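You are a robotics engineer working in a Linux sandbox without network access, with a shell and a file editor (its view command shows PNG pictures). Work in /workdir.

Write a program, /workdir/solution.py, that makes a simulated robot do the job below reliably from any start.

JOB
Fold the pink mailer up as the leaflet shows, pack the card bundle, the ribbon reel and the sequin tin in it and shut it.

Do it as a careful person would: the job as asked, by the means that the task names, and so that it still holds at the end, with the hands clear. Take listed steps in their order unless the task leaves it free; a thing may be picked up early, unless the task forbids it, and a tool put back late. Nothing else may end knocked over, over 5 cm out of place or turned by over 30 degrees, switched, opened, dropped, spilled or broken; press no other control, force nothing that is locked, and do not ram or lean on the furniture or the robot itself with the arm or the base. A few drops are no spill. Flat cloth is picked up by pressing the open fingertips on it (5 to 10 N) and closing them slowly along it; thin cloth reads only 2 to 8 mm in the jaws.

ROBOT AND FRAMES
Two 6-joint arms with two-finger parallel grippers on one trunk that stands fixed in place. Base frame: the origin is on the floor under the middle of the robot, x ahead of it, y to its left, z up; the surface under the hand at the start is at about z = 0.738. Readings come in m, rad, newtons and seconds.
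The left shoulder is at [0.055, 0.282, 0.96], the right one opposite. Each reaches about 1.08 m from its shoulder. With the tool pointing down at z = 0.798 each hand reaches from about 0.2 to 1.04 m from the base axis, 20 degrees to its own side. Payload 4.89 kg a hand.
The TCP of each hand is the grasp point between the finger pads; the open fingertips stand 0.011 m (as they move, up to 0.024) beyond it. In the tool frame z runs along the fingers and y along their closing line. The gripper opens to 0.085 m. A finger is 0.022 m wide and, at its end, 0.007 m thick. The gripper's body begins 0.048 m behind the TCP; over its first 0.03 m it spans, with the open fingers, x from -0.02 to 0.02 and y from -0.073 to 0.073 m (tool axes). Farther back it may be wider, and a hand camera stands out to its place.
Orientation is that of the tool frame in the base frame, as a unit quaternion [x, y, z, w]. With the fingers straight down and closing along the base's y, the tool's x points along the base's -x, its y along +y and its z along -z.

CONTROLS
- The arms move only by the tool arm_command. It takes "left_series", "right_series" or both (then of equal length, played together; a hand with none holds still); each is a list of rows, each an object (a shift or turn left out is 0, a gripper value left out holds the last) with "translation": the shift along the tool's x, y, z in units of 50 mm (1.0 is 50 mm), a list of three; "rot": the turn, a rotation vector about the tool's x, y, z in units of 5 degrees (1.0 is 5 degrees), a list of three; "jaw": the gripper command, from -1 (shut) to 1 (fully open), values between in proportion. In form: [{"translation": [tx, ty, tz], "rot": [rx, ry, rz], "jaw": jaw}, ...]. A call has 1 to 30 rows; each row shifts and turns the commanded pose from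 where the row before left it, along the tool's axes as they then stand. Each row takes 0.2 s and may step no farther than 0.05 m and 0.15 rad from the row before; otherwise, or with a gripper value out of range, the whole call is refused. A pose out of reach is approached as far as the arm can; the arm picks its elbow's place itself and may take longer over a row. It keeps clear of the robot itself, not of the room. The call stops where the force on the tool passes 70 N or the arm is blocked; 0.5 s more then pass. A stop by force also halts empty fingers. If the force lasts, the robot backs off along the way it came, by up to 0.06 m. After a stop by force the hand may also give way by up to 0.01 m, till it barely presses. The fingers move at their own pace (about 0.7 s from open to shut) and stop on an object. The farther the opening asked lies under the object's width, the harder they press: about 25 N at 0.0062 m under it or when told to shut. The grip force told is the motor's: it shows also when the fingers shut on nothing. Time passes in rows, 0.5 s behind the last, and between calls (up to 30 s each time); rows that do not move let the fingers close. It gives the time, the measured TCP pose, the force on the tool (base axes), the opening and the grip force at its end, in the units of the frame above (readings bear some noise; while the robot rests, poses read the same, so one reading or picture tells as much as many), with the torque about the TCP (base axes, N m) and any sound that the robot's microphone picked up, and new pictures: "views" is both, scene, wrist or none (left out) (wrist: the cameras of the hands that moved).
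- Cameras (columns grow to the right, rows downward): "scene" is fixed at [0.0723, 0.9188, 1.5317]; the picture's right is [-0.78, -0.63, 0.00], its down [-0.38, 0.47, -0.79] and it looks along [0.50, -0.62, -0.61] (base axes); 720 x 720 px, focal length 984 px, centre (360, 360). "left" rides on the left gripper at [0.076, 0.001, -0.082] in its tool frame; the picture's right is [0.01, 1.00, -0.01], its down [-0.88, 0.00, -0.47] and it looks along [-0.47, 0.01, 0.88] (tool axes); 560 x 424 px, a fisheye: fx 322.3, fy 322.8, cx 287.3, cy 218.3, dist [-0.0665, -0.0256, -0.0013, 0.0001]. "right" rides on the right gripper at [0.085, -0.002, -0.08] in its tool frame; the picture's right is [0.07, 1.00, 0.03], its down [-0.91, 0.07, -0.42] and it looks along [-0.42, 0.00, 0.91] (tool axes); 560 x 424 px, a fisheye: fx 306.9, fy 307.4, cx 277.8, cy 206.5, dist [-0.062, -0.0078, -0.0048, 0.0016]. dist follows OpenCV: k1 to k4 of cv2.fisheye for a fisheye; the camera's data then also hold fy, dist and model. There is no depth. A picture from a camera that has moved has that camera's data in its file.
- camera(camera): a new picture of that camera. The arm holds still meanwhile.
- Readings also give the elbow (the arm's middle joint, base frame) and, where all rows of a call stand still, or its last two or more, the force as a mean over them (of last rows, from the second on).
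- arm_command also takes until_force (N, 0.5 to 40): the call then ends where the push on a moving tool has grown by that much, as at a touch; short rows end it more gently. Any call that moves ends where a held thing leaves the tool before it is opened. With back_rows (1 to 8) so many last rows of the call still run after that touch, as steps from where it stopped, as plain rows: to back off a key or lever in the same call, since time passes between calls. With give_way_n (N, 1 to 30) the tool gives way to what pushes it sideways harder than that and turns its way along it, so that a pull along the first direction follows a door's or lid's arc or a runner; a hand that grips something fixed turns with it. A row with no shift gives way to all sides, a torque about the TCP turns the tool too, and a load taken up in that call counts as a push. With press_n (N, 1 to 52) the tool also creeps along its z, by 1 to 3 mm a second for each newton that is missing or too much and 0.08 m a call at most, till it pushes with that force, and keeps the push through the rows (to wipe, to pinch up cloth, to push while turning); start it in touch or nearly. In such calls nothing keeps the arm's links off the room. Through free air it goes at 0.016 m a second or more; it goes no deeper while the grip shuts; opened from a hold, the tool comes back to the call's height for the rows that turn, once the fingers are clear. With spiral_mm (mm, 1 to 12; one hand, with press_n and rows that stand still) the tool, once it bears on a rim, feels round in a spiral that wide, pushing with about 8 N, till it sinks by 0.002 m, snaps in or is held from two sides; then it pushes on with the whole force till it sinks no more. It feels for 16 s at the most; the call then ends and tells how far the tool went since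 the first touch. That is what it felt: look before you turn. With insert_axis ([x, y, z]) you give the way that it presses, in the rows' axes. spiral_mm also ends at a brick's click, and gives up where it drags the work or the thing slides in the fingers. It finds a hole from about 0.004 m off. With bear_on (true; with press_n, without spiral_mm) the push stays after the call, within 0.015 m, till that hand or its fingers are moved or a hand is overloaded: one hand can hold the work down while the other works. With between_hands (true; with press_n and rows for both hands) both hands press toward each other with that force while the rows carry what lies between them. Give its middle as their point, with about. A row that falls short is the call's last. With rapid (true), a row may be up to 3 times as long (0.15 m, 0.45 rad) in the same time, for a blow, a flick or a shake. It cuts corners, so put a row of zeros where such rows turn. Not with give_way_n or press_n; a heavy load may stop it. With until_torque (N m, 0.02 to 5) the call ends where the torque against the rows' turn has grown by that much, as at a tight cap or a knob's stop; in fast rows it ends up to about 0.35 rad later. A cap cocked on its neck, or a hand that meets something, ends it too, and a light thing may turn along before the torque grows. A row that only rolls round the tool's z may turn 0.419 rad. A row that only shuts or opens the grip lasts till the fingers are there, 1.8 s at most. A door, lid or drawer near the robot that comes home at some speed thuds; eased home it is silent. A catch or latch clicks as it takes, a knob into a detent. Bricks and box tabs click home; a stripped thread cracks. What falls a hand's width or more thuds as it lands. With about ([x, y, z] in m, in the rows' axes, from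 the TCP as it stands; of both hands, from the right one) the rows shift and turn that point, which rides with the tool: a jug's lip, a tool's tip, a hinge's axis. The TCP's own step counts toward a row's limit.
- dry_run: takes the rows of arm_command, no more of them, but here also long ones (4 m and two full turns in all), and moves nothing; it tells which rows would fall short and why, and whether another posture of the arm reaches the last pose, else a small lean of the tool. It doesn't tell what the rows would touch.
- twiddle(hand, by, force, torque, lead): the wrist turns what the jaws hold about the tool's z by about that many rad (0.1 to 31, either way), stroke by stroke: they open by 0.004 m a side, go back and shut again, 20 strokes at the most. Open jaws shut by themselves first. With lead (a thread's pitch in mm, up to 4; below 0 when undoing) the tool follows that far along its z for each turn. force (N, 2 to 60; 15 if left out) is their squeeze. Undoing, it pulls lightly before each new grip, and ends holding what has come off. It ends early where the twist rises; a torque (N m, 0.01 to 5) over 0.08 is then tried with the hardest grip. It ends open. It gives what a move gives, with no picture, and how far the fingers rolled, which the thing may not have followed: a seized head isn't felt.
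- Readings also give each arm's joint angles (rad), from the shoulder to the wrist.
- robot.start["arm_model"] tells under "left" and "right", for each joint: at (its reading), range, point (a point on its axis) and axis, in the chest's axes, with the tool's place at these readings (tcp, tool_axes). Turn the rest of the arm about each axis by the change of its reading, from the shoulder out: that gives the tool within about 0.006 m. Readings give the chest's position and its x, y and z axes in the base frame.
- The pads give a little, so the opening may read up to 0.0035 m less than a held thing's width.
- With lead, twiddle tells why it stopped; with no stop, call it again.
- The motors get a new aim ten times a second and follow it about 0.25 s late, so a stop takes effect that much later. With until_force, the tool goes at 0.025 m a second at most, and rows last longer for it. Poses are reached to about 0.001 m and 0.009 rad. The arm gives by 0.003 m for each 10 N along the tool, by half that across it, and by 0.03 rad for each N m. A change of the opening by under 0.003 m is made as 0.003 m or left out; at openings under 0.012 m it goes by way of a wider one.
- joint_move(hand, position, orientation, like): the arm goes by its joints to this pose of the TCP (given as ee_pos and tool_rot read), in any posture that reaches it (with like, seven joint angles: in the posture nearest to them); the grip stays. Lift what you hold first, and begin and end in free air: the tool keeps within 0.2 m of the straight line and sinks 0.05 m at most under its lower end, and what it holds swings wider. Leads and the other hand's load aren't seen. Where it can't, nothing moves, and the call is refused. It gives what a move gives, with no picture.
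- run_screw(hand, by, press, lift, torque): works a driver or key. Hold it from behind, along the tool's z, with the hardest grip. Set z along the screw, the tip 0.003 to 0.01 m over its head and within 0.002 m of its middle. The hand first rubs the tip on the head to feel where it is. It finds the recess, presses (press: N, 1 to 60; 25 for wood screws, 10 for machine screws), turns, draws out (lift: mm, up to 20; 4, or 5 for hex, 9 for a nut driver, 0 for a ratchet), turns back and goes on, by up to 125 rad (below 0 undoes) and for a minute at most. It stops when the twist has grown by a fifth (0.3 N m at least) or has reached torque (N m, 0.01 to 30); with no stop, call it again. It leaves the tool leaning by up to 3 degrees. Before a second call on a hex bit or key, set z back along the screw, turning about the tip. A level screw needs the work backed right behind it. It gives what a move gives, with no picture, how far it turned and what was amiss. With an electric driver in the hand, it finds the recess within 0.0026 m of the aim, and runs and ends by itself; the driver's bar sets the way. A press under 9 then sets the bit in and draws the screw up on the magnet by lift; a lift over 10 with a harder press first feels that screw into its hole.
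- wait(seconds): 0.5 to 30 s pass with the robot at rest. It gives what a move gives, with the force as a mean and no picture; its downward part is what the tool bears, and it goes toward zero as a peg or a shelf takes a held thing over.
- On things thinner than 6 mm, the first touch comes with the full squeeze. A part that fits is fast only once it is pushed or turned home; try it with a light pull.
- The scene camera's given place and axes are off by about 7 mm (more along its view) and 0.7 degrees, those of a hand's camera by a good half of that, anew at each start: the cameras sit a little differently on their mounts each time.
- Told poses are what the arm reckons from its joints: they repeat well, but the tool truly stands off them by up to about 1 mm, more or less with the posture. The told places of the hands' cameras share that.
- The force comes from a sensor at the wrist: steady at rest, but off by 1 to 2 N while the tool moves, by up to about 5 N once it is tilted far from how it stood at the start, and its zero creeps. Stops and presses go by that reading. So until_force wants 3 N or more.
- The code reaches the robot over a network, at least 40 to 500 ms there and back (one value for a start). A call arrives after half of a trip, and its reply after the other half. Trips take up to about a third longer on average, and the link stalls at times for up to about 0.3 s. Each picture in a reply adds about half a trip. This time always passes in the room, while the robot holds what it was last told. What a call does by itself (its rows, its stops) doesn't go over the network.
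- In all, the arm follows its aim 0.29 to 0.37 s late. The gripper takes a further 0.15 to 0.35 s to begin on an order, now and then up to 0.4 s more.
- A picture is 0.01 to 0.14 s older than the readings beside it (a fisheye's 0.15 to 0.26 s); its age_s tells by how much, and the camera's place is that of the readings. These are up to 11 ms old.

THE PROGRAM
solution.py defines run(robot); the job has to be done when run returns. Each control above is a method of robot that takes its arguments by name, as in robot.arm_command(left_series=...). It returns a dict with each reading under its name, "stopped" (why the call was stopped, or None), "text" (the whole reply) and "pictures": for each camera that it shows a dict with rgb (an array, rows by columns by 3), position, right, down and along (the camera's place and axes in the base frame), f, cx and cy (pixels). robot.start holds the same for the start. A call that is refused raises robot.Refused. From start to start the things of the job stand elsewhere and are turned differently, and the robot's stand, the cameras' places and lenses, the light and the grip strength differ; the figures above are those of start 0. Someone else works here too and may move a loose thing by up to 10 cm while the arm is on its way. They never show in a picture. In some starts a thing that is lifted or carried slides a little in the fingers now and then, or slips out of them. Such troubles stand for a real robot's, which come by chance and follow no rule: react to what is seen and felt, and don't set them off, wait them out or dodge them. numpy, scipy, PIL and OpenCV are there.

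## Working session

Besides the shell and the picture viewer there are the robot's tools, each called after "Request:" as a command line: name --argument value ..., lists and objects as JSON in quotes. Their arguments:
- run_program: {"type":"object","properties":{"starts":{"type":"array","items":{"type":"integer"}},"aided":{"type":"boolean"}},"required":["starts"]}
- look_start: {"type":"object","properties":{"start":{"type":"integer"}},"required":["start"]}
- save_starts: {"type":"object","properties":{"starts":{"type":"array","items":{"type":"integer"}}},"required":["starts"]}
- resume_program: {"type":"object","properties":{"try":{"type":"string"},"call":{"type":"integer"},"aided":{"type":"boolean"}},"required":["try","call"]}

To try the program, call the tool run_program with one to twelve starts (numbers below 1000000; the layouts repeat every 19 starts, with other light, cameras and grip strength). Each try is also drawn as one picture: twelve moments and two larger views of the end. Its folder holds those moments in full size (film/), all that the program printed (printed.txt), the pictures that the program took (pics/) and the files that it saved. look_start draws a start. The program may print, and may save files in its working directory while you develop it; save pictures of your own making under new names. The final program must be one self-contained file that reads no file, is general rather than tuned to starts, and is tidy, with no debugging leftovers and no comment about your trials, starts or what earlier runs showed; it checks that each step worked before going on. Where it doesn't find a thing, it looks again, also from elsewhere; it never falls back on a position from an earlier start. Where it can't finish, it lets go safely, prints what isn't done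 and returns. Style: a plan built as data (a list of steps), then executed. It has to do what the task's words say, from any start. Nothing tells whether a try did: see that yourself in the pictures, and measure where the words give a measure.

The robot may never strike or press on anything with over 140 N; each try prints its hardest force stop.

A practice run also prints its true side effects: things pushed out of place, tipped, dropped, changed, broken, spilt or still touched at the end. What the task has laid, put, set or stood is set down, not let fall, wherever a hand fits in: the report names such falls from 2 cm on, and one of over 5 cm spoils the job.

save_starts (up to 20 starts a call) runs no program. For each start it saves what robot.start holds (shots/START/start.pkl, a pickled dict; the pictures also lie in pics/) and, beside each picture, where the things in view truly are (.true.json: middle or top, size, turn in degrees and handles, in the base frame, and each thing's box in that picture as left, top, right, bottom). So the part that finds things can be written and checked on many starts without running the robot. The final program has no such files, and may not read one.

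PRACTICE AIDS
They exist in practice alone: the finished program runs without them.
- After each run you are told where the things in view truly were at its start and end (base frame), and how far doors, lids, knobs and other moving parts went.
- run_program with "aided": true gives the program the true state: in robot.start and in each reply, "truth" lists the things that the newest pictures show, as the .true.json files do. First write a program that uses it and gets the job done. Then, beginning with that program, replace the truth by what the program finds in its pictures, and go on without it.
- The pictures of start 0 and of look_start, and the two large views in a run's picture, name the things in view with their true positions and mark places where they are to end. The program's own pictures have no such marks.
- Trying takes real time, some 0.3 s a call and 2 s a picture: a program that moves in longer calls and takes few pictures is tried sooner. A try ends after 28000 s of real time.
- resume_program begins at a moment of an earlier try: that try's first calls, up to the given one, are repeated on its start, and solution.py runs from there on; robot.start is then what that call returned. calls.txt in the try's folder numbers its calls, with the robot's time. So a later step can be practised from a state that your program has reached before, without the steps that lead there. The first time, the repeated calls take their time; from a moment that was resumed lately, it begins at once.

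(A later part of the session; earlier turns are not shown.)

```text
The mailer is folded, packed and shut.

start 263: the program ran to its end; ended at 764 s after 221 calls; force stops 0; side effects: none; picture: runs/096_start263/film.png
truly, at the start (base frame, m): pink mailer middle [0.507, 0.2, 0.746], turned -71.0 degrees; card bundle middle [0.655, -0.055, 0.759], turned 82.0 degrees; pink mailer inside top [0.511, 0.201, 0.747], turned -71.0 degrees; ribbon reel middle [0.72, -0.134, 0.76], turned 19.0 degrees; sequin tin middle [0.779, -0.162, 0.759], turned -41.0 degrees; pink mailer left lid wing middle [0.647, 0.363, 0.746], turned to 0.0 degrees (shut 90.0, open 0.0); gift board middle [0.705, -0.113, 0.748], turned 41.0 degrees; pink mailer left back ear middle [0.556, 0.341, 0.746], turned to 0.0 degrees (shut 90.0, open 0.0); pink mailer lid middle [0.682, 0.259, 0.746], turned to -0.0 degrees (shut 90.0, open 0.0); pink mailer tuck flap middle [0.765, 0.287, 0.746], turned to -0.0 degrees (shut 90.0, open 0.0); succulent middle [0.868, -0.352, 0.793], turned 155.0 degrees; leaflet middle [0.944, 0.413, 0.877], turned -78.0 degrees; pink mailer back wall middle [0.596, 0.23, 0.746], turned to -0.0 degrees (shut 90.0, open 0.0); pink mailer left outer wall middle [0.465, 0.322, 0.746], turned to -0.0 degrees (shut 90.0, open 0.0); pink mailer left wall top middle [0.453, 0.358, 0.746], turned to 0.0 degrees (shut 90.0, open 0.0); pink mailer left inner wall middle [0.441, 0.393, 0.746], turned to 0.0 degrees (shut 90.0, open 0.0)
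truly, at the end (base frame, m): pink mailer right wall top middle [0.621, 0.218, 0.814], turned to 91.9 degrees (shut 90.0, open 0.0); pink mailer left wall top middle [0.575, 0.396, 0.814], turned to 94.0 degrees (shut 90.0, open 0.0); pink mailer right lid wing middle [0.619, 0.229, 0.787], turned to 96.4 degrees (shut 90.0, open 0.0); pink mailer right outer wall middle [0.622, 0.215, 0.781], turned to 89.6 degrees (shut 90.0, open 0.0); pink mailer right inner wall middle [0.62, 0.222, 0.781], turned to 87.5 degrees (shut 90.0, open 0.0); pink mailer left lid wing middle [0.579, 0.386, 0.787], turned to 95.6 degrees (shut 90.0, open 0.0); pink mailer left outer wall middle [0.574, 0.4, 0.781], turned to 89.6 degrees (shut 90.0, open 0.0); pink mailer left inner wall middle [0.576, 0.393, 0.78], turned to 85.4 degrees (shut 90.0, open 0.0); pink mailer lid middle [0.598, 0.307, 0.812], turned to 91.2 degrees (shut 90.0, open 0.0); pink mailer front wall middle [0.541, 0.292, 0.78], turned to 89.3 degrees (shut 90.0, open 0.0); pink mailer back wall middle [0.654, 0.322, 0.78], turned to 91.1 degrees (shut 90.0, open 0.0); gift board middle [0.705, -0.113, 0.748], turned 41.0 degrees; purple t-shirt middle [0.683, 0.763, 0.776], its own corners (two of the hem, then the upper outer ends) [[0.76, 0.778, 0.746], [0.69, 0.76, 0.746], [0.62, 0.853, 0.746], [0.747, 0.694, 0.746]], the middle of its top edge [0.597, 0.773, 0.749], 20% lying open
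truly, parts that move: pink mailer left lid wing turns from 90 (shut) to 0 (open) degrees: 0 at the start, -0.5 to 162.5 on the way, 95.6 at the end; pink mailer left back ear turns from 90 (shut) to 0 (open) degrees: 0 at the start, -1.3 to 156 on the way, 89.5 at the end; pink mailer lid turns from 90 (shut) to 0 (open) degrees: -0 at the start, -8.1 to 91.2 on the way, 91.2 at the end; pink mailer tuck flap turns from 90 (shut) to 0 (open) degrees: -0 at the start, -0 to 113.9 on the way, 88.4 at the end; pink mailer back wall turns from 90 (shut) to 0 (open) degrees: -0 at the start, -0 to 135.3 on the way, 91.1 at the end; pink mailer left outer wall turns from 90 (shut) to 0 (open) degrees: -0 at the start, -0 to 93.5 on the way, 89.6 at the end; pink mailer left wall top turns from 90 (shut) to 0 (open) degrees: 0 at the start, 0 to 99.5 on the way, 94 at the end; pink mailer left inner wall turns from 90 (shut) to 0 (open) degrees: 0 at the start, 0 to 104.3 on the way, 85.4 at the end
The mailer is folded, packed and shut.

start 264: the program ran to its end; ended at 759 s after 227 calls; force stops 0; side effects: none; picture: runs/096_start264/film.png
truly, at the start (base frame, m): pink mailer middle [0.65, 0.255, 0.746], turned -105.0 degrees; card bundle middle [0.634, -0.109, 0.758], turned -4.0 degrees; pink mailer inside top [0.655, 0.254, 0.747], turned -105.0 degrees; ribbon reel middle [0.704, -0.176, 0.758], turned -29.0 degrees; sequin tin middle [0.728, -0.243, 0.759], turned -137.0 degrees; gift board middle [0.686, -0.174, 0.747], turned 39.0 degrees; pink mailer front wall middle [0.555, 0.281, 0.746], turned to 0.0 degrees (shut 90.0, open 0.0); pink mailer right front ear middle [0.522, 0.154, 0.746], turned to -0.0 degrees (shut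 90.0, open 0.0); pink mailer right inner wall middle [0.594, 0.045, 0.746], turned to 0.0 degrees (shut 90.0, open 0.0); pink mailer right outer wall middle [0.614, 0.119, 0.746], turned to 0.0 degrees (shut 90.0, open 0.0); pink mailer right wall top middle [0.604, 0.082, 0.746], turned to 0.0 degrees (shut 90.0, open 0.0); pink mailer left front ear middle [0.59, 0.407, 0.746], turned to -0.0 degrees (shut 90.0, open 0.0); pink mailer right back ear middle [0.711, 0.103, 0.746], turned to 0.0 degrees (shut 90.0, open 0.0); pink mailer left outer wall middle [0.687, 0.391, 0.746], turned to 0.0 degrees (shut 90.0, open 0.0); pink mailer back wall middle [0.746, 0.229, 0.746], turned to -0.0 degrees (shut 90.0, open 0.0); succulent middle [0.969, -0.255, 0.801], turned 18.0 degrees
truly, at the end (base frame, m): pink mailer right wall top middle [0.675, 0.175, 0.816], turned to 93.0 degrees (shut 90.0, open 0.0); pink mailer left wall top middle [0.628, 0.375, 0.816], turned to 94.4 degrees (shut 90.0, open 0.0); pink mailer right lid wing middle [0.674, 0.186, 0.787], turned to 95.4 degrees (shut 90.0, open 0.0); pink mailer right outer wall middle [0.676, 0.172, 0.781], turned to 89.6 degrees (shut 90.0, open 0.0); pink mailer right inner wall middle [0.674, 0.179, 0.781], turned to 86.4 degrees (shut 90.0, open 0.0); pink mailer left lid wing middle [0.631, 0.364, 0.788], turned to 97.5 degrees (shut 90.0, open 0.0); pink mailer left outer wall middle [0.627, 0.378, 0.781], turned to 89.6 degrees (shut 90.0, open 0.0); pink mailer left inner wall middle [0.629, 0.371, 0.781], turned to 85.0 degrees (shut 90.0, open 0.0); pink mailer lid middle [0.652, 0.275, 0.814], turned to 91.1 degrees (shut 90.0, open 0.0); pink mailer front wall middle [0.589, 0.26, 0.781],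 turned to 89.3 degrees (shut 90.0, open 0.0); pink mailer tuck flap middle [0.592, 0.261, 0.78], turned to 88.6 degrees (shut 90.0, open 0.0); pink mailer back wall middle [0.713, 0.29, 0.781], turned to 91.0 degrees (shut 90.0, open 0.0); gift board middle [0.686, -0.174, 0.747], turned 39.0 degrees
truly, parts that move: pink mailer front wall turns from 90 (shut) to 0 (open) degrees: 0 at the start, 0 to 130.9 on the way, 89.3 at the end; pink mailer right front ear turns from 90 (shut) to 0 (open) degrees: -0 at the start, -0 to 156.9 on the way, 89.6 at the end; pink mailer right inner wall turns from 90 (shut) to 0 (open) degrees: 0 at the start, 0 to 105.9 on the way, 86.4 at the end; pink mailer right outer wall turns from 90 (shut) to 0 (open) degrees: 0 at the start, 0 to 93.7 on the way, 89.6 at the end; pink mailer right wall top turns from 90 (shut) to 0 (open) degrees: 0 at the start, 0 to 99.3 on the way, 93 at the end; pink mailer left front ear turns from 90 (shut) to 0 (open) degrees: -0 at the start, -0 to 151.3 on the way, 89.6 at the end; pink mailer right back ear turns from 90 (shut) to 0 (open) degrees: 0 at the start, -1.7 to 157.1 on the way, 89.6 at the end; pink mailer left outer wall turns from 90 (shut) to 0 (open) degrees: 0 at the start, 0 to 93.2 on the way, 89.6 at the end
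The mailer is folded, packed and shut.

start 265: the program ran to its end; ended at 834 s after 235 calls; force stops 1, the hardest at 70 N; side effects: none; picture: runs/096_start265/film.png
truly, at the start (base frame, m): pink mailer middle [0.514, 0.072, 0.741], turned -60.0 degrees; card bundle middle [0.381, -0.342, 0.754], turned 20.0 degrees; pink mailer inside top [0.518, 0.074, 0.743], turned -60.0 degrees; ribbon reel middle [0.481, -0.284, 0.755], turned 174.0 degrees; sequin tin middle [0.549, -0.317, 0.755], turned -80.0 degrees; spray bottle middle [0.6, -0.472, 0.875], turned -44.0 degrees; pink mailer back wall middle [0.597, 0.121, 0.741], turned to -0.0 degrees (shut 90.0, open 0.0); pink mailer lid middle [0.679, 0.169, 0.741], turned to -0.0 degrees (shut 90.0, open 0.0); pink mailer left back ear middle [0.537, 0.221, 0.741], turned to 0.0 degrees (shut 90.0, open 0.0); pink mailer right back ear middle [0.655, 0.02, 0.741], turned to 0.0 degrees (shut 90.0, open 0.0); pink mailer left lid wing middle [0.624, 0.263, 0.741], turned to 0.0 degrees (shut 90.0, open 0.0); pink mailer right lid wing middle [0.734, 0.076, 0.741], turned to 0.0 degrees (shut 90.0, open 0.0); pink mailer left outer wall middle [0.449, 0.183, 0.741], turned to -0.0 degrees (shut 90.0, open 0.0); pink mailer right outer wall middle [0.579, -0.039, 0.741], turned to -0.0 degrees (shut 90.0, open 0.0); gift board middle [0.462, -0.313, 0.743], turned 100.0 degrees; mug middle [0.411, -0.579, 0.788], turned 122.0 degrees
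truly, at the end (base frame, m): pink mailer right wall top middle [0.603, 0.072, 0.813], turned to 92.7 degrees (shut 90.0, open 0.0); pink mailer left wall top middle [0.558, 0.246, 0.813], turned to 93.1 degrees (shut 90.0, open 0.0); pink mailer right lid wing middle [0.601, 0.084, 0.784], turned to 96.6 degrees (shut 90.0, open 0.0); pink mailer right outer wall middle [0.604, 0.069, 0.777], turned to 89.6 degrees (shut 90.0, open 0.0); pink mailer right inner wall middle [0.602, 0.076, 0.777], turned to 86.7 degrees (shut 90.0, open 0.0); pink mailer left lid wing middle [0.562, 0.235, 0.784], turned to 96.8 degrees (shut 90.0, open 0.0); pink mailer left outer wall middle [0.557, 0.249, 0.777], turned to 89.6 degrees (shut 90.0, open 0.0); pink mailer left inner wall middle [0.559, 0.242, 0.777], turned to 86.4 degrees (shut 90.0, open 0.0); pink mailer lid middle [0.581, 0.159, 0.811], turned to 91.3 degrees (shut 90.0, open 0.0); pink mailer front wall middle [0.521, 0.144, 0.777], turned to 89.4 degrees (shut 90.0, open 0.0); pink mailer back wall middle [0.638, 0.174, 0.777], turned to 91.0 degrees (shut 90.0, open 0.0); leaflet middle [0.939, -0.053, 0.872], turned -93.0 degrees; gift board middle [0.462, -0.313, 0.743], turned 100.0 degrees; purple t-shirt middle [0.825, 0.471, 0.772], its own corners (two of the hem, then the upper outer ends) [[0.904, 0.463, 0.741], [0.832, 0.466, 0.741], [0.793, 0.577, 0.741], [0.867, 0.387, 0.741]], the middle of its top edge [0.746, 0.507, 0.745], 20% lying open
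truly, parts that move: pink mailer back wall turns from 90 (shut) to 0 (open) degrees: -0 at the start, -0 to 135.4 on the way, 91 at the end; pink mailer lid turns from 90 (shut) to 0 (open) degrees: -0 at the start, -4.6 to 91.3 on the way, 91.3 at the end; pink mailer left back ear turns from 90 (shut) to 0 (open) degrees: 0 at the start, -1.4 to 152.2 on the way, 89.5 at the end; pink mailer right back ear turns from 90 (shut) to 0 (open) degrees: 0 at the start, -1.5 to 157.8 on the way, 89.5 at the end; pink mailer left lid wing turns from 90 (shut) to 0 (open) degrees: 0 at the start, -0.6 to 164.5 on the way, 96.8 at the end; pink mailer right lid wing turns from 90 (shut) to 0 (open) degrees: 0 at the start, -0.4 to 163.6 on the way, 96.6 at the end; pink mailer left outer wall turns from 90 (shut) to 0 (open) degrees: -0 at the start, -0 to 93 on the way, 89.6 at the end; pink mailer right outer wall turns from 90 (shut) to 0 (open) degrees: -0 at the start, -0 to 93.5 on the way, 89.6 at the end
Could not raise the front wall: stopped in row 6 (left hand): the force on the tool passed its limit at 70 N (the readings are from after the stop); the commanded pose is now the measured one
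The mailer is folded, packed and shut.

start 266: the program ran to its end; ended at 704 s after 217 calls; force stops 0; side effects: none; picture: runs/096_start266/film.png
truly, at the start (base frame, m): pink mailer middle [0.604, 0.19, 0.739], turned -88.0 degrees; card bundle middle [0.778, -0.031, 0.751], turned 53.0 degrees; pink mailer inside top [0.609, 0.19, 0.741], turned -88.0 degrees; ribbon reel middle [0.815, -0.127, 0.751], turned 34.0 degrees; sequin tin middle [0.805, -0.198, 0.752], turned -122.0 degrees; mug middle [0.685, -0.416, 0.789], turned -142.0 degrees; pink mailer front wall middle [0.509, 0.186, 0.739], turned to 0.0 degrees (shut 90.0, open 0.0); gift board middle [0.798, -0.107, 0.74], turned 12.0 degrees; pink mailer left front ear middle [0.506, 0.313, 0.739], turned to -0.0 degrees (shut 90.0, open 0.0); pink mailer right front ear middle [0.514, 0.06, 0.739], turned to -0.0 degrees (shut 90.0, open 0.0); pink mailer left outer wall middle [0.599, 0.323, 0.739], turned to 0.0 degrees (shut 90.0, open 0.0); pink mailer right inner wall middle [0.611, -0.012, 0.739], turned to 0.0 degrees (shut 90.0, open 0.0); pink mailer right outer wall middle [0.609, 0.056, 0.739], turned to 0.0 degrees (shut 90.0, open 0.0); spray bottle middle [0.964, -0.352, 0.872], turned 117.0 degrees; pink mailer left wall top middle [0.598, 0.358, 0.739], turned to 0.0 degrees (shut 90.0, open 0.0); pink mailer back wall middle [0.7, 0.193, 0.739], turned to -0.0 degrees (shut 90.0, open 0.0)
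truly, at the end (base frame, m): pink mailer right wall top middle [0.611, 0.093, 0.802], turned to 92.6 degrees (shut 90.0, open 0.0); pink mailer left wall top middle [0.602, 0.291, 0.801], turned to 94.5 degrees (shut 90.0, open 0.0); pink mailer right lid wing middle [0.611, 0.104, 0.776], turned to 96.1 degrees (shut 90.0, open 0.0); pink mailer right outer wall middle [0.611, 0.09, 0.771], turned to 89.6 degrees (shut 90.0, open 0.0); pink mailer right inner wall middle [0.61, 0.097, 0.771], turned to 86.7 degrees (shut 90.0, open 0.0); pink mailer left lid wing middle [0.603, 0.281, 0.776], turned to 95.1 degrees (shut 90.0, open 0.0); pink mailer left outer wall middle [0.601, 0.294, 0.771], turned to 89.6 degrees (shut 90.0, open 0.0); pink mailer left inner wall middle [0.602, 0.287, 0.77], turned to 84.8 degrees (shut 90.0, open 0.0); pink mailer lid middle [0.606, 0.192, 0.799], turned to 90.9 degrees (shut 90.0, open 0.0); pink mailer front wall middle [0.542, 0.189, 0.77], turned to 89.2 degrees (shut 90.0, open 0.0); pink mailer tuck flap middle [0.545, 0.189, 0.769], turned to 88.7 degrees (shut 90.0, open 0.0); pink mailer back wall middle [0.669, 0.195, 0.771], turned to 91.2 degrees (shut 90.0, open 0.0); gift board middle [0.798, -0.107, 0.74], turned 12.0 degrees
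truly, parts that move: pink mailer front wall turns from 90 (shut) to 0 (open) degrees: 0 at the start, 0 to 132.9 on the way, 89.2 at the end; pink mailer left front ear turns from 90 (shut) to 0 (open) degrees: -0 at the start, -0 to 155.4 on the way, 89.6 at the end; pink mailer right front ear turns from 90 (shut) to 0 (open) degrees: -0 at the start, -0 to 157.2 on the way, 89.6 at the end; pink mailer left outer wall turns from 90 (shut) to 0 (open) degrees: 0 at the start, 0 to 93.8 on the way, 89.6 at the end; pink mailer right inner wall turns from 90 (shut) to 0 (open) degrees: 0 at the start, 0 to 108.7 on the way, 86.7 at the end; pink mailer right outer wall turns from 90 (shut) to 0 (open) degrees: 0 at the start, 0 to 93.7 on the way, 89.6 at the end; pink mailer left wall top turns from 90 (shut) to 0 (open) degrees: 0 at the start, 0 to 99.3 on the way, 94.5 at the end; pink mailer back wall turns from 90 (shut) to 0 (open) degrees: -0 at the start, -0 to 136.2 on the way, 91.2 at the end
The mailer is folded, packed and shut.

start 267: the program ran to its end; ended at 733 s after 213 calls; force stops 0; side effects: none; picture: runs/096_start267/film.png
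truly, at the start (base frame, m): pink mailer middle [0.638, 0.175, 0.732], turned -88.0 degrees; card bundle middle [0.943, -0.098, 0.745], turned 109.0 degrees; pink mailer inside top [0.642, 0.175, 0.734], turned -88.0 degrees; ribbon reel middle [0.853, -0.16, 0.745], turned -77.0 degrees; sequin tin middle [0.77, -0.194, 0.746], turned -14.0 degrees; pink mailer left inner wall middle [0.63, 0.368, 0.732], turned to 0.0 degrees (shut 90.0, open 0.0); pink mailer left wall top middle [0.631, 0.334, 0.732], turned to 0.0 degrees (shut 90.0, open 0.0); pink mailer left outer wall middle [0.633, 0.3, 0.732], turned to 0.0 degrees (shut 90.0, open 0.0); pink mailer left back ear middle [0.726, 0.296, 0.732], turned to 0.0 degrees (shut 90.0, open 0.0); pink mailer left front ear middle [0.54, 0.289, 0.732], turned to -0.0 degrees (shut 90.0, open 0.0); pink mailer left lid wing middle [0.821, 0.287, 0.732], turned to 0.0 degrees (shut 90.0, open 0.0); mug middle [0.82, -0.369, 0.777], turned 90.0 degrees; pink mailer back wall middle [0.732, 0.178, 0.732], turned to -0.0 degrees (shut 90.0, open 0.0); pink mailer front wall middle [0.543, 0.171, 0.732], turned to 0.0 degrees (shut 90.0, open 0.0); pink mailer lid middle [0.825, 0.182, 0.732], turned to -0.0 degrees (shut 90.0, open 0.0); pink mailer right outer wall middle [0.643, 0.05, 0.732], turned to 0.0 degrees (shut 90.0, open 0.0)
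truly, at the end (base frame, m): pink mailer right wall top middle [0.652, 0.086, 0.795], turned to 92.4 degrees (shut 90.0, open 0.0); pink mailer left wall top middle [0.644, 0.266, 0.795], turned to 94.4 degrees (shut 90.0, open 0.0); pink mailer right lid wing middle [0.653, 0.095, 0.77], turned to 93.8 degrees (shut 90.0, open 0.0); pink mailer right outer wall middle [0.652, 0.082, 0.764], turned to 89.6 degrees (shut 90.0, open 0.0); pink mailer right inner wall middle [0.652, 0.089, 0.764], turned to 86.9 degrees (shut 90.0, open 0.0); pink mailer left lid wing middle [0.645, 0.255, 0.77], turned to 96.0 degrees (shut 90.0, open 0.0); pink mailer left outer wall middle [0.643, 0.269, 0.764], turned to 89.6 degrees (shut 90.0, open 0.0); pink mailer left inner wall middle [0.644, 0.262, 0.764], turned to 85.0 degrees (shut 90.0, open 0.0); pink mailer lid middle [0.648, 0.176, 0.793], turned to 91.1 degrees (shut 90.0, open 0.0); pink mailer front wall middle [0.584, 0.173, 0.763], turned to 89.3 degrees (shut 90.0, open 0.0); pink mailer back wall middle [0.71, 0.179, 0.764], turned to 91.0 degrees (shut 90.0, open 0.0); gift board middle [0.854, -0.129, 0.734], turned -66.0 degrees
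truly, parts that move: pink mailer left inner wall turns from 90 (shut) to 0 (open) degrees: 0 at the start, 0 to 99.5 on the way, 85 at the end; pink mailer left wall top turns from 90 (shut) to 0 (open) degrees: 0 at the start, 0 to 99.4 on the way, 94.4 at the end; pink mailer left outer wall turns from 90 (shut) to 0 (open) degrees: 0 at the start, 0 to 94 on the way, 89.6 at the end; pink mailer left back ear turns from 90 (shut) to 0 (open) degrees: 0 at the start, -1.2 to 155.2 on the way, 89.6 at the end; pink mailer left front ear turns from 90 (shut) to 0 (open) degrees: -0 at the start, -0 to 152 on the way, 89.6 at the end; pink mailer left lid wing turns from 90 (shut) to 0 (open) degrees: 0 at the start, -0.6 to 162.8 on the way, 96 at the end; pink mailer back wall turns from 90 (shut) to 0 (open) degrees: -0 at the start, -0 to 135.2 on the way, 91 at the end; pink mailer front wall turns from 90 (shut) to 0 (open) degrees: 0 at the start, 0 to 131.3 on the way, 89.3 at the end
The mailer is folded, packed and shut.

start 268: the program ran to its end; ended at 769 s after 233 calls; force stops 0; side effects: none; picture: runs/096_start268/film.png
truly, at the start (base frame, m): pink mailer middle [0.71, 0.214, 0.732], turned -90.0 degrees; card bundle middle [0.891, -0.161, 0.745], turned 95.0 degrees; pink mailer inside top [0.714, 0.214, 0.734], turned -90.0 degrees; ribbon reel middle [0.813, -0.196, 0.745], turned -13.0 degrees; sequin tin middle [0.71, -0.234, 0.745], turned 104.0 degrees; pink mailer front wall middle [0.611, 0.214, 0.732], turned to 0.0 degrees (shut 90.0, open 0.0); gift board middle [0.805, -0.212, 0.734], turned -67.0 degrees; pink mailer right inner wall middle [0.711, -0.001, 0.732], turned to 0.0 degrees (shut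 90.0, open 0.0); pink mailer left front ear middle [0.612, 0.335, 0.732], turned to -0.0 degrees (shut 90.0, open 0.0); pink mailer right front ear middle [0.613, 0.093, 0.732], turned to -0.0 degrees (shut 90.0, open 0.0); pink mailer right wall top middle [0.71, 0.039, 0.732], turned to 0.0 degrees (shut 90.0, open 0.0); pink mailer right outer wall middle [0.71, 0.08, 0.732], turned to 0.0 degrees (shut 90.0, open 0.0); pink mailer left outer wall middle [0.71, 0.348, 0.732], turned to 0.0 degrees (shut 90.0, open 0.0); pink mailer left wall top middle [0.71, 0.389, 0.732], turned to 0.0 degrees (shut 90.0, open 0.0); pink mailer left inner wall middle [0.71, 0.429, 0.732], turned to 0.0 degrees (shut 90.0, open 0.0); pink mailer back wall middle [0.809, 0.214, 0.732], turned to -0.0 degrees (shut 90.0, open 0.0)
truly, at the end (base frame, m): pink mailer right wall top middle [0.726, 0.146, 0.807], turned to 92.1 degrees (shut 90.0, open 0.0); pink mailer left wall top middle [0.72, 0.333, 0.807], turned to 93.4 degrees (shut 90.0, open 0.0); pink mailer right lid wing middle [0.727, 0.158, 0.777], turned to 96.9 degrees (shut 90.0, open 0.0); pink mailer right outer wall middle [0.726, 0.143, 0.77], turned to 89.6 degrees (shut 90.0, open 0.0); pink mailer right inner wall middle [0.726, 0.15, 0.77], turned to 87.3 degrees (shut 90.0, open 0.0); pink mailer left lid wing middle [0.721, 0.322, 0.777], turned to 95.7 degrees (shut 90.0, open 0.0); pink mailer left outer wall middle [0.72, 0.336, 0.77], turned to 89.7 degrees (shut 90.0, open 0.0); pink mailer left inner wall middle [0.72, 0.329, 0.77], turned to 86.1 degrees (shut 90.0, open 0.0); pink mailer lid middle [0.723, 0.239, 0.805], turned to 91.2 degrees (shut 90.0, open 0.0); pink mailer front wall middle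 [0.661, 0.237, 0.769], turned to 89.3 degrees (shut 90.0, open 0.0); pink mailer back wall middle [0.784, 0.241, 0.77], turned to 91.0 degrees (shut 90.0, open 0.0); gift board middle [0.805, -0.212, 0.734], turned -67.0 degrees; purple t-shirt middle [0.924, 0.692, 0.763], its own corners (two of the hem, then the upper outer ends) [[1.002, 0.705, 0.732], [0.931, 0.688, 0.732], [0.864, 0.784, 0.732], [0.987, 0.621, 0.732]], the middle of its top edge [0.838, 0.705, 0.736], 20% lying open
truly, parts that move: pink mailer front wall turns from 90 (shut) to 0 (open) degrees: 0 at the start, 0 to 120.7 on the way, 89.3 at the end; pink mailer right inner wall turns from 90 (shut) to 0 (open) degrees: 0 at the start, 0 to 107.9 on the way, 87.3 at the end; pink mailer left front ear turns from 90 (shut) to 0 (open) degrees: -0 at the start, -0 to 148.9 on the way, 89.6 at the end; pink mailer right front ear turns from 90 (shut) to 0 (open) degrees: -0 at the start, -0 to 157.3 on the way, 89.7 at the end; pink mailer right wall top turns from 90 (shut) to 0 (open) degrees: 0 at the start, 0 to 98.2 on the way, 92.1 at the end; pink mailer right outer wall turns from 90 (shut) to 0 (open) degrees: 0 at the start, 0 to 93.8 on the way, 89.6 at the end; pink mailer left outer wall turns from 90 (shut) to 0 (open) degrees: 0 at the start, 0 to 93.3 on the way, 89.7 at the end; pink mailer left wall top turns from 90 (shut) to 0 (open) degrees: 0 at the start, 0 to 99.4 on the way, 93.4 at the end
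The mailer is folded, packed and shut.
```

```bash
cd /workdir && md5sum solution.py dev/solution_run96.py && cat runs/096_start262/printed.txt && ls runs/096_start262/pics | head -200 && cat dev/k
```

```text
a22813c7918b4c3df333185bbb69e63c  solution.py
a22813c7918b4c3df333185bbb69e63c  dev/solution_run96.py
Could not pack the sequin tin: the sequin tin is not where it was seen
Could not pack the sequin tin: the sequin tin is not where it was seen
Could not pack the sequin tin: the sequin tin is not where it was seen
Could not pack the sequin tin: the sequin tin is not where it was seen
Could not pack the sequin tin: the sequin tin is not where it was seen
The mailer is folded, packed and shut.
000_left.json
000_left.png
000_right.json
000_right.png
000_scene.json
000_scene.png
001_left.json
001_left.png
001_right.json
001_right.png
003_left.json
003_left.png
003_right.json
003_right.png
004_left.json
004_left.png
004_right.json
004_right.png
005_left.json
005_left.png
005_right.json
005_right.png
007_left.json
007_left.png
007_right.json
007_right.png
009_left.json
009_left.png
009_right.json
009_right.png
010_left.json
010_left.png
010_right.json
010_right.png
012_left.json
012_left.png
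012_right.json
012_right.png
012_scene.json
012_scene.png
013_left.json
013_left.png
013_right.json
013_right.png
013_scene.json
013_scene.png
014_left.json
014_left.png
014_right.json
014_right.png
014_scene.json
014_scene.png
015_left.json
015_left.png
015_scene.json
015_scene.png
020_right.json
020_right.png
020_scene.json
020_scene.png
037_left.json
037_left.png
037_right.json
037_right.png
037_scene.json
037_scene.png
038_left.json
038_left.png
038_right.json
038_right.png
038_scene.json
038_scene.png
039_left.json
039_left.png
039_scene.json
039_scene.png
044_right.json
044_right.png
044_scene.json
044_scene.png
055_left.json
055_left.png
055_right.json
055_right.png
055_scene.json
055_scene.png
056_left.json
056_left.png
056_right.json
056_right.png
056_scene.json
056_scene.png
072_left.json
072_left.png
072_right.json
072_right.png
072_scene.json
072_scene.png
073_left.json
073_left.png
073_right.json
073_right.png
073_scene.json
073_scene.png
074_left.json
074_left.png
074_right.json
074_right.png
074_scene.json
074_scene.png
089_left.json
089_left.png
089_right.json
089_right.png
089_scene.json
089_scene.png
090_left.json
090_left.png
090_right.json
090_right.png
090_scene.json
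090_scene.png
091_left.json
091_left.png
091_right.json
091_right.png
091_scene.json
091_scene.png
101_left.json
101_left.png
101_right.json
101_right.png
101_scene.json
101_scene.png
102_left.json
102_left.png
102_right.json
102_right.png
102_scene.json
102_scene.png
112_left.json
112_left.png
112_right.json
112_right.png
112_scene.json
112_scene.png
113_left.json
113_left.png
113_scene.json
113_scene.png
137_left.json
137_left.png
137_right.json
137_right.png
137_scene.json
137_scene.png
138_right.json
138_right.png
138_scene.json
138_scene.png
154_left.json
154_left.png
154_right.json
154_right.png
154_scene.json
154_scene.png
155_left.json
155_left.png
155_right.json
155_right.png
155_scene.json
155_scene.png
158_right.json
158_right.png
163_right.json
163_right.png
163_scene.json
163_scene.png
168_left.json
168_left.png
168_right.json
168_right.png
168_scene.json
168_scene.png
170_right.json
170_right.png
175_right.json
175_right.png
175_scene.json
175_scene.png
180_left.json
180_left.png
180_right.json
180_right.png
180_scene.json
180_scene.png
182_right.json
182_right.png
183_right.json
183_right.png
#!/usr/bin/env python3
"""k runglob: the open, packed box and the shut one, for each try"""
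import sys; sys.path.insert(0,'/workdir/dev')
from lib import *
ims=[]
for d in sorted(glob.glob('/workdir/runs/'+sys.argv[1]),key=lambda d:int(d.split('start')[1])):
    both=[f for f in sorted(glob.glob(d+'/pics/*_right.png')) if os.path.exists(f.replace('right','left'))]
    for f in (both[-2],both[-1]):
        im=cam.load(f)['rgb'][60:280,150:370]; im=cv2.resize(im,None,fx=1.1,fy=1.1,interpolation=cv2.INTER_CUBIC)
        cv2.putText(im,d.split('start')[1],(4,20),0,.7,(255,255,0),2); ims.append(im)
save(ims,6)
```

```bash
cd /workdir && cat src/f_pack.py src/c_visiongifts.py
```

```text
# ----------------------------------------------------------------- packing

GRIP_HEIGHT = 0.004     # of the fingertips over the underside of a gift
TILT = 16               # a gift is tilted so far as it goes in, to keep the hand off the side wall


def berth(job, name):
    """Where a gift goes in the mailer's frame, and how far the hand leans to the front there.

    The bundle takes one half of the floor, and the reel and the tin share the other one.
    All keep clear of where the lid's wings and its tuck flap come down.
    """
    mailer, side = job.mailer, job.gift_side
    bundle, reel, tin = (job.gifts[each].width / 2 for each in (BUNDLE, REEL, TIN))
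    at_reel = np.array([mailer.width / 2 - 0.003 - reel, -side * min(reel + 0.024, mailer.length / 2 - 0.028 - reel), BOARD])
    return {BUNDLE: (np.array([0.006, side * (bundle + 0.008), BOARD]), 20),
            REEL: (at_reel, 24),
            TIN: (np.array([at_reel[0] - reel - 0.001 - tin, -side * (tin + 0.013), BOARD]), 2)}[name]


def grip_pose(gift, camera_heading, lean):
    """The pose of a hand that has a lying gift in its jaws."""
    way = toward(camera_heading)
    height = GRIP_HEIGHT + PAD_HALF * np.sin(np.radians(lean)) / 2
    return tip_pose(gift.top + UP * (height - GIFT_HEIGHT), tool_axes(way, way, lean), gift.width)


def setting_pose(job, name):
    """The pose in which a hand has just set a gift down in its berth."""
    (spot, lean), gift = berth(job, name), job.gifts[name]
    level = grip_pose(replace(gift, top=spot + UP * GIFT_HEIGHT), 180, lean)
    side = np.sign(spot[1])
    edge, tilt = spot - side * V * gift.width / 2, turn(U, side * TILT)
    return Pose(job.mailer.world(edge + tilt @ (level.at - edge)), job.mailer.axes @ tilt @ level.axes)


def way_down(job, name):
    """The path from over the mailer down to its floor, a little in front of a gift's berth."""
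    mailer, setting = job.mailer, setting_pose(job, name)
    play = min(0.008, (mailer.width - 0.006 - job.gifts[REEL].width - job.gifts[TIN].width) / 2)
    centring = play + 0.4 * berth(job, name)[0][0]
    return [setting.shifted(mailer.axes @ (-short, 0, height))
            for short, height in ((centring, mailer.height + 0.02), (play, 0.035), (play, -0.012))]


def way_in(job, name, grip):
    """The path from just over a gift, wide of the lid's wings, to over the mailer."""
    mailer, start, goal = job.mailer, grip.shifted(UP * 0.03), way_down(job, name)[0]
    u, v, low = mailer.local(start.at)
    wide = job.gift_side * (mailer.length / 2 + 0.15)
    corners = [(u, max(v, wide, key=abs), low), (-0.03, wide, mailer.local(goal.at)[2])]
    return [start, Pose(mailer.world(corners[0]), start.axes), Pose(mailer.world(corners[1]), goal.axes), goal]


def way_out(job, name, grip):
    """The path on which an empty hand comes to where its camera has a close view of a gift."""
    return [job.arms.within_reach(job.gift_side, pose.shifted(UP * rise).opened(grip.opening))
            for pose, rise in zip(way_in(job, name, grip)[2::-1], (0.05, 0.08, 0.08))]


def choose_grip(job, name, headings=range(0, 360, 20)):
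    """The open pose round a gift that has the most room to spare on the way there and back.

    The hand slants toward its base, or inward of that, only as far as its reach and the obstacles demand,
    and keeps its two fingertips level if it can.
    """
    arms, gift, side, lean = job.arms, job.gifts[name], job.gift_side, berth(job, name)[1]
    others = replace(job, gifts={other: job.gifts[other] for other in job.gifts if other != name})

    def choice(camera_heading, slant, inward):
        level, slant_to = grip_pose(gift, camera_heading, lean), turn(UP, side * inward) @ arms.homeward(side, gift.top)
        grip = tip_pose(level.at + level.axes[:, 2] * tip_length(gift.width),
                        turn(np.cross(UP, slant_to), slant) @ level.axes, min(OPEN, gift.width + 0.02))
        way = arms.steps({side: way_out(job, name, grip) + [grip] + way_in(job, name, grip)}, 0.1)[side][::2] + [grip]
        balls, radii = arms.swept(side, way)
        spare = (arms.slack(side, way) + 0.01, room(others, side, [grip]), (job.mailer.distances(balls) - radii).min() + 0.005,
                 arms.clearance(side, way) / 2)
        return np.minimum(spare, 0.01).sum() - 2e-5 * (len(way) + inward) - 0.0007 * slant - 0.04 * abs(grip.axes[2, 1]), grip

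    if gift.yaw is None:
        slants = range(0, 40 - lean, 7)
    else:
        headings, slants = {round(each + wrapped(gift.yaw - each, 180), 1) % 360 for each in headings}, range(0, 15, 2)
    return max((choice(*way) for way in product(headings, slants, (0, 50))), key=lambda each: each[0])[1]


def sight_gift(job, name):
    """Brings the open hand over a gift and measures the gift from there. Gives the pose for gripping it."""
    arms, side, grip = job.arms, job.gift_side, choose_grip(job, name)
    way = way_out(job, name, grip)
    for look in range(5):
        arms.travel({side: way}, rest=2, views="wrist")
        (view,), expected = job.views(), job.gifts[name].top
        spotted = spot_gifts([name], [view], expected, 0.16).get(name)
        gift = spotted and fit_gift(spotted, view, (0.008, 0.004, 0.002), 0.003)
        if not gift:
            way = [way_out(job, name, grip)[-1].shifted(0.03 * (toward(120 * look) + UP))]
            continue
        job.gifts[name] = gift
        if np.linalg.norm(gift.top - expected) < 0.015:
            return choose_grip(job, name, [tilt_and_heading(grip.axes)[1]])
        grip = choose_grip(job, name)
        way = way_out(job, name, grip)[1:]
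    raise Failed(f"the {name} is not where it was seen")


def take_gift(job, name):
    arms, side, grip = job.arms, job.gift_side, sight_gift(job, name)
    gift = job.gifts[name]
    arms.travel({side: [grip.shifted(UP * 0.02)]})
    if not arms.feel(side, -UP * 0.045, 4, step=0.004) or job.mailer.local(arms.tip(side))[2] > 0.019:
        raise Failed(f"the fingers did not get down beside the {name}")
    rise = GRIP_HEIGHT + tip_length(gift.width) - tip_length(grip.opening) - abs(grip.axes[2, 1]) * grip.opening / 4
    arms.move({side: [arms.aim[side].shifted(UP * rise)]})
    arms.set_jaws(side, 0)
    if abs(arms.opening(side) - gift.width) > 0.007:
        raise Failed(f"the {name} is not in the jaws")
    gift.width = arms.opening(side)


def lower_gift(job, name):
    """Lowers a held gift from over the mailer to its floor, and slides it into its berth."""
    arms, side = job.arms, job.gift_side
    down, setting = way_down(job, name), setting_pose(job, name)
    arms.move({side: down}, step=0.005, carrying=True, until_force=5)
    if arms.pose(side).at[2] > setting.at[2] + 0.014:
        raise Failed(f"the {name} did not get down to the mailer's floor")
    arms.move({side: [arms.aim[side].shifted((setting.at - down[-1].at) * (1, 1, 0) + UP * 0.002)]}, step=0.003, carrying=True)


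def pack(job, name):
    arms, mailer, side = job.arms, job.mailer, job.gift_side
    if name not in job.packed:
        find_gifts(job, job.views())
    if name in job.packed or (abs(mailer.local(job.gifts[name].top)[:2]) < (mailer.width / 2, mailer.length / 2)).all():
        return job.packed.add(name)
    arms.travel({-side: [standby(job, -side)]})
    take_gift(job, name)
    gift, way = job.gifts[name], way_in(job, name, arms.aim[side])
    try:
        arms.move({side: way}, step=0.03, rest=1, views="both", carrying=True)
        if has_moved(mailer, job.views()):
            raise Failed("the mailer has been moved")
        lower_gift(job, name)
    except Failed:
        if arms.gripping(side):
            passed = np.argmin([np.linalg.norm(pose.at - arms.aim[side].at) for pose in way])
            lifted = arms.aim[side].shifted(UP * max(0, way[passed].at[2] - arms.aim[side].at[2]))
            arms.move({side: [lifted] + way[min(passed, 2)::-1]}, step=0.03, carrying=True)
        raise
    arms.set_jaws(side, gift.width + 0.008)
    gift.top = mailer.world(berth(job, name)[0] + UP * GIFT_HEIGHT)
    job.packed.add(name)
    arms.travel({side: [arms.within_reach(side, pose.shifted(UP * rise)) for pose, rise in ((way[-1], 0.01), (way[-2], 0.05))]})


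# ---------------------------------------------- seeing gifts and obstacles

CELL = 0.002    # the grid on which the table is searched for gifts
USUAL_SIZE = {BUNDLE: (0.085, 0.055), REEL: (0.05, 0.05), TIN: (0.046, 0.046)}


def features(name, yaw):
    """How a gift looks from above: (map, weights of the cells round its middle, mean that the map has there)."""
    x, y = np.mgrid[-30:31, -30:31] * CELL
    radius, (along, across) = np.hypot(x, y), np.tensordot(turn(UP, -yaw)[:2, :2], [x, y], 1)
    band, near, far = ((abs(across) < 0.02) & (abs(along - middle) < 0.009) for middle in (0, -0.027, 0.027))
    frame = abs(np.maximum(abs(along) - 0.05, abs(across) - 0.035)) < 0.003
    radial, lengthwise = np.exp(-2j * np.arctan2(y, x)), np.exp(-2j * np.radians(yaw))
    return {
        TIN: [("teal", radius < 0.02, 0.7), ("not teal", abs(radius - 0.033) < 0.004, 0.8),
              ("edges", (abs(radius - 0.023) < 0.002) * radial, 0.7)],
        REEL: [("dark", radius < 0.003, 1), ("pale", abs(radius - 0.014) < 0.006, 0.85),
               ("edges", (abs(radius - 0.005) < 0.0015) * radial, 0.8), ("edges", (abs(radius - 0.025) < 0.002) * radial, 0.7)],
        BUNDLE: [("pink", near | far, 0.9), ("pale", band, 0.85),
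                 *(("red", pane / pane.sum() - other / other.sum(), 0.03)
                   for pane, other in ((near, band), (far, band), (near | far, frame))),
                 ("edges", (abs(abs(across) - 0.027) < 0.002) * (abs(along) < 0.036) * -lengthwise, 0.7),
                 ("edges", (abs(abs(along) - 0.041) < 0.004) * (abs(across) < 0.02) * lengthwise, 0.6)],
    }[name]


def feature_maps(view, grid):
    """The colours at the points of a level grid, and its edges as complex numbers with twice their normals' angles."""
    pixels = view.pixels(grid)
    red, green, blue, light = (view.sample(image, pixels) for image in (view.red, view.green, view.blue, view.light))
    shade = cv2.blur(cv2.dilate(green, np.ones((9, 9))), (5, 5)) - green
    teal, pink = (red < -0.25) & (abs(blue) < 0.22), (red > 0) & (red + blue > -0.08) & (blue < red) & (light > BLACK)
    pale = (abs(red) < 0.16) & (abs(blue + 0.1) < 0.15) & (shade < 0.3) & (light > 0.5)
    slopes = np.array([np.dot(np.dstack(np.gradient(image)), (1, 1j)) ** 2 for image in (green, 2 * red, 2 * blue)])
    return {"teal": teal, "not teal": ~teal, "pink": pink, "pale": pale, "dark": shade > 0.35, "red": np.clip(red, -0.1, 0.25),
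            "edges": slopes.sum(axis=0) / (abs(slopes).sum(axis=0) + 0.001)}


def likeness(maps, name, yaw):
    """How much each cell looks like a gift's middle, from 0 to about 1."""
    shares = [signal.fftconvolve(maps[kind], weights[::-1, ::-1] / abs(weights).sum(), "same").real / mean
              for kind, weights, mean in features(name, yaw)]
    return np.prod(np.interp(shares, (0.3, 1, 1.5), (0, 1, 1.05)), axis=0)


def spot_gifts(names, views, middle, reach):
    """Those of the named gifts that the views show with their tops level with a point and within reach of it."""
    grid = middle + np.dstack(np.mgrid[-reach:reach:CELL, -reach:reach:CELL, :1])
    maps, gifts = [feature_maps(view, grid) for view in views], {}
    for name in names:
        yaws = range(0, 180, 15) if name == BUNDLE else [None]
        each = np.array([[cv2.blur(cv2.dilate(likeness(seen, name, yaw or 0), np.ones((3, 3))), (3, 3)) for yaw in yaws]
                         for seen in maps], np.float32)
        scores = each.max(axis=0) + 0.1 * each.sum(axis=0)
        turned, row, column = np.unravel_index(scores.argmax(), scores.shape)
        if scores.max() > 0.45:
            gifts[name] = Gift(name, grid[row, column], *USUAL_SIZE[name], yaws[turned])
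    return gifts


def gift_outline(gift):
    """Points on the edge of a disc's top, or of the bundle's pink panes, and the way off it at each."""
    if gift.yaw is None:
        off = np.array([toward(angle) for angle in range(0, 360, 6)])
        return gift.top + off * gift.width / 2, off
    half = np.array([gift.length / 2 - 0.003, gift.width / 2 - 0.003, 0])
    quarter = [((1, share, 0), U) for share in np.linspace(0.1, 0.8, 7)]
    quarter += [((share, 1, 0), V) for share in np.linspace(0.5, 0.9, 8)]
    points, off = np.concatenate([np.array(quarter) * (*signs, 0) for signs in product((-1, 1), repeat=2)]).swapaxes(0, 1)
    return gift.top + points * half @ turn(UP, gift.yaw).T, off @ turn(UP, gift.yaw).T


def fit_gift(gift, view, reaches, doubt):
    """Moves a gift, and changes its size by about doubt, till its outline matches a view. Gives None if it does not."""
    image = view.green / 2 + {BUNDLE: view.blue, REEL: -view.blue, TIN: -view.red}[gift.name]

    def built(changes):
        x, y, yaw, length, width = changes * (0.01, 0.01, 15, 1.5 * doubt, doubt)
        return replace(gift, top=gift.top + (x, y, 0), length=gift.length + length, width=gift.width + width,
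                       yaw=None if gift.yaw is None else gift.yaw + yaw)

    def misses(changes, found, pixels, normals):
        return ((view.pixels(gift_outline(built(changes))[0][found]) - pixels) * normals).sum(axis=1)

    def costs(changes, match, blur):
        return np.concatenate([softened(misses(changes, *match) / blur), changes])

    changes = np.zeros(5)
    for reach in reaches:
        match = find_drops(view, image, *gift_outline(built(changes)), reach, 0)
        changes = least_squares(costs, changes, args=(match, 600 * reach), max_nfev=20).x
    return built(changes) if (abs(misses(changes, *match)) < 2).sum() > 35 else None
```

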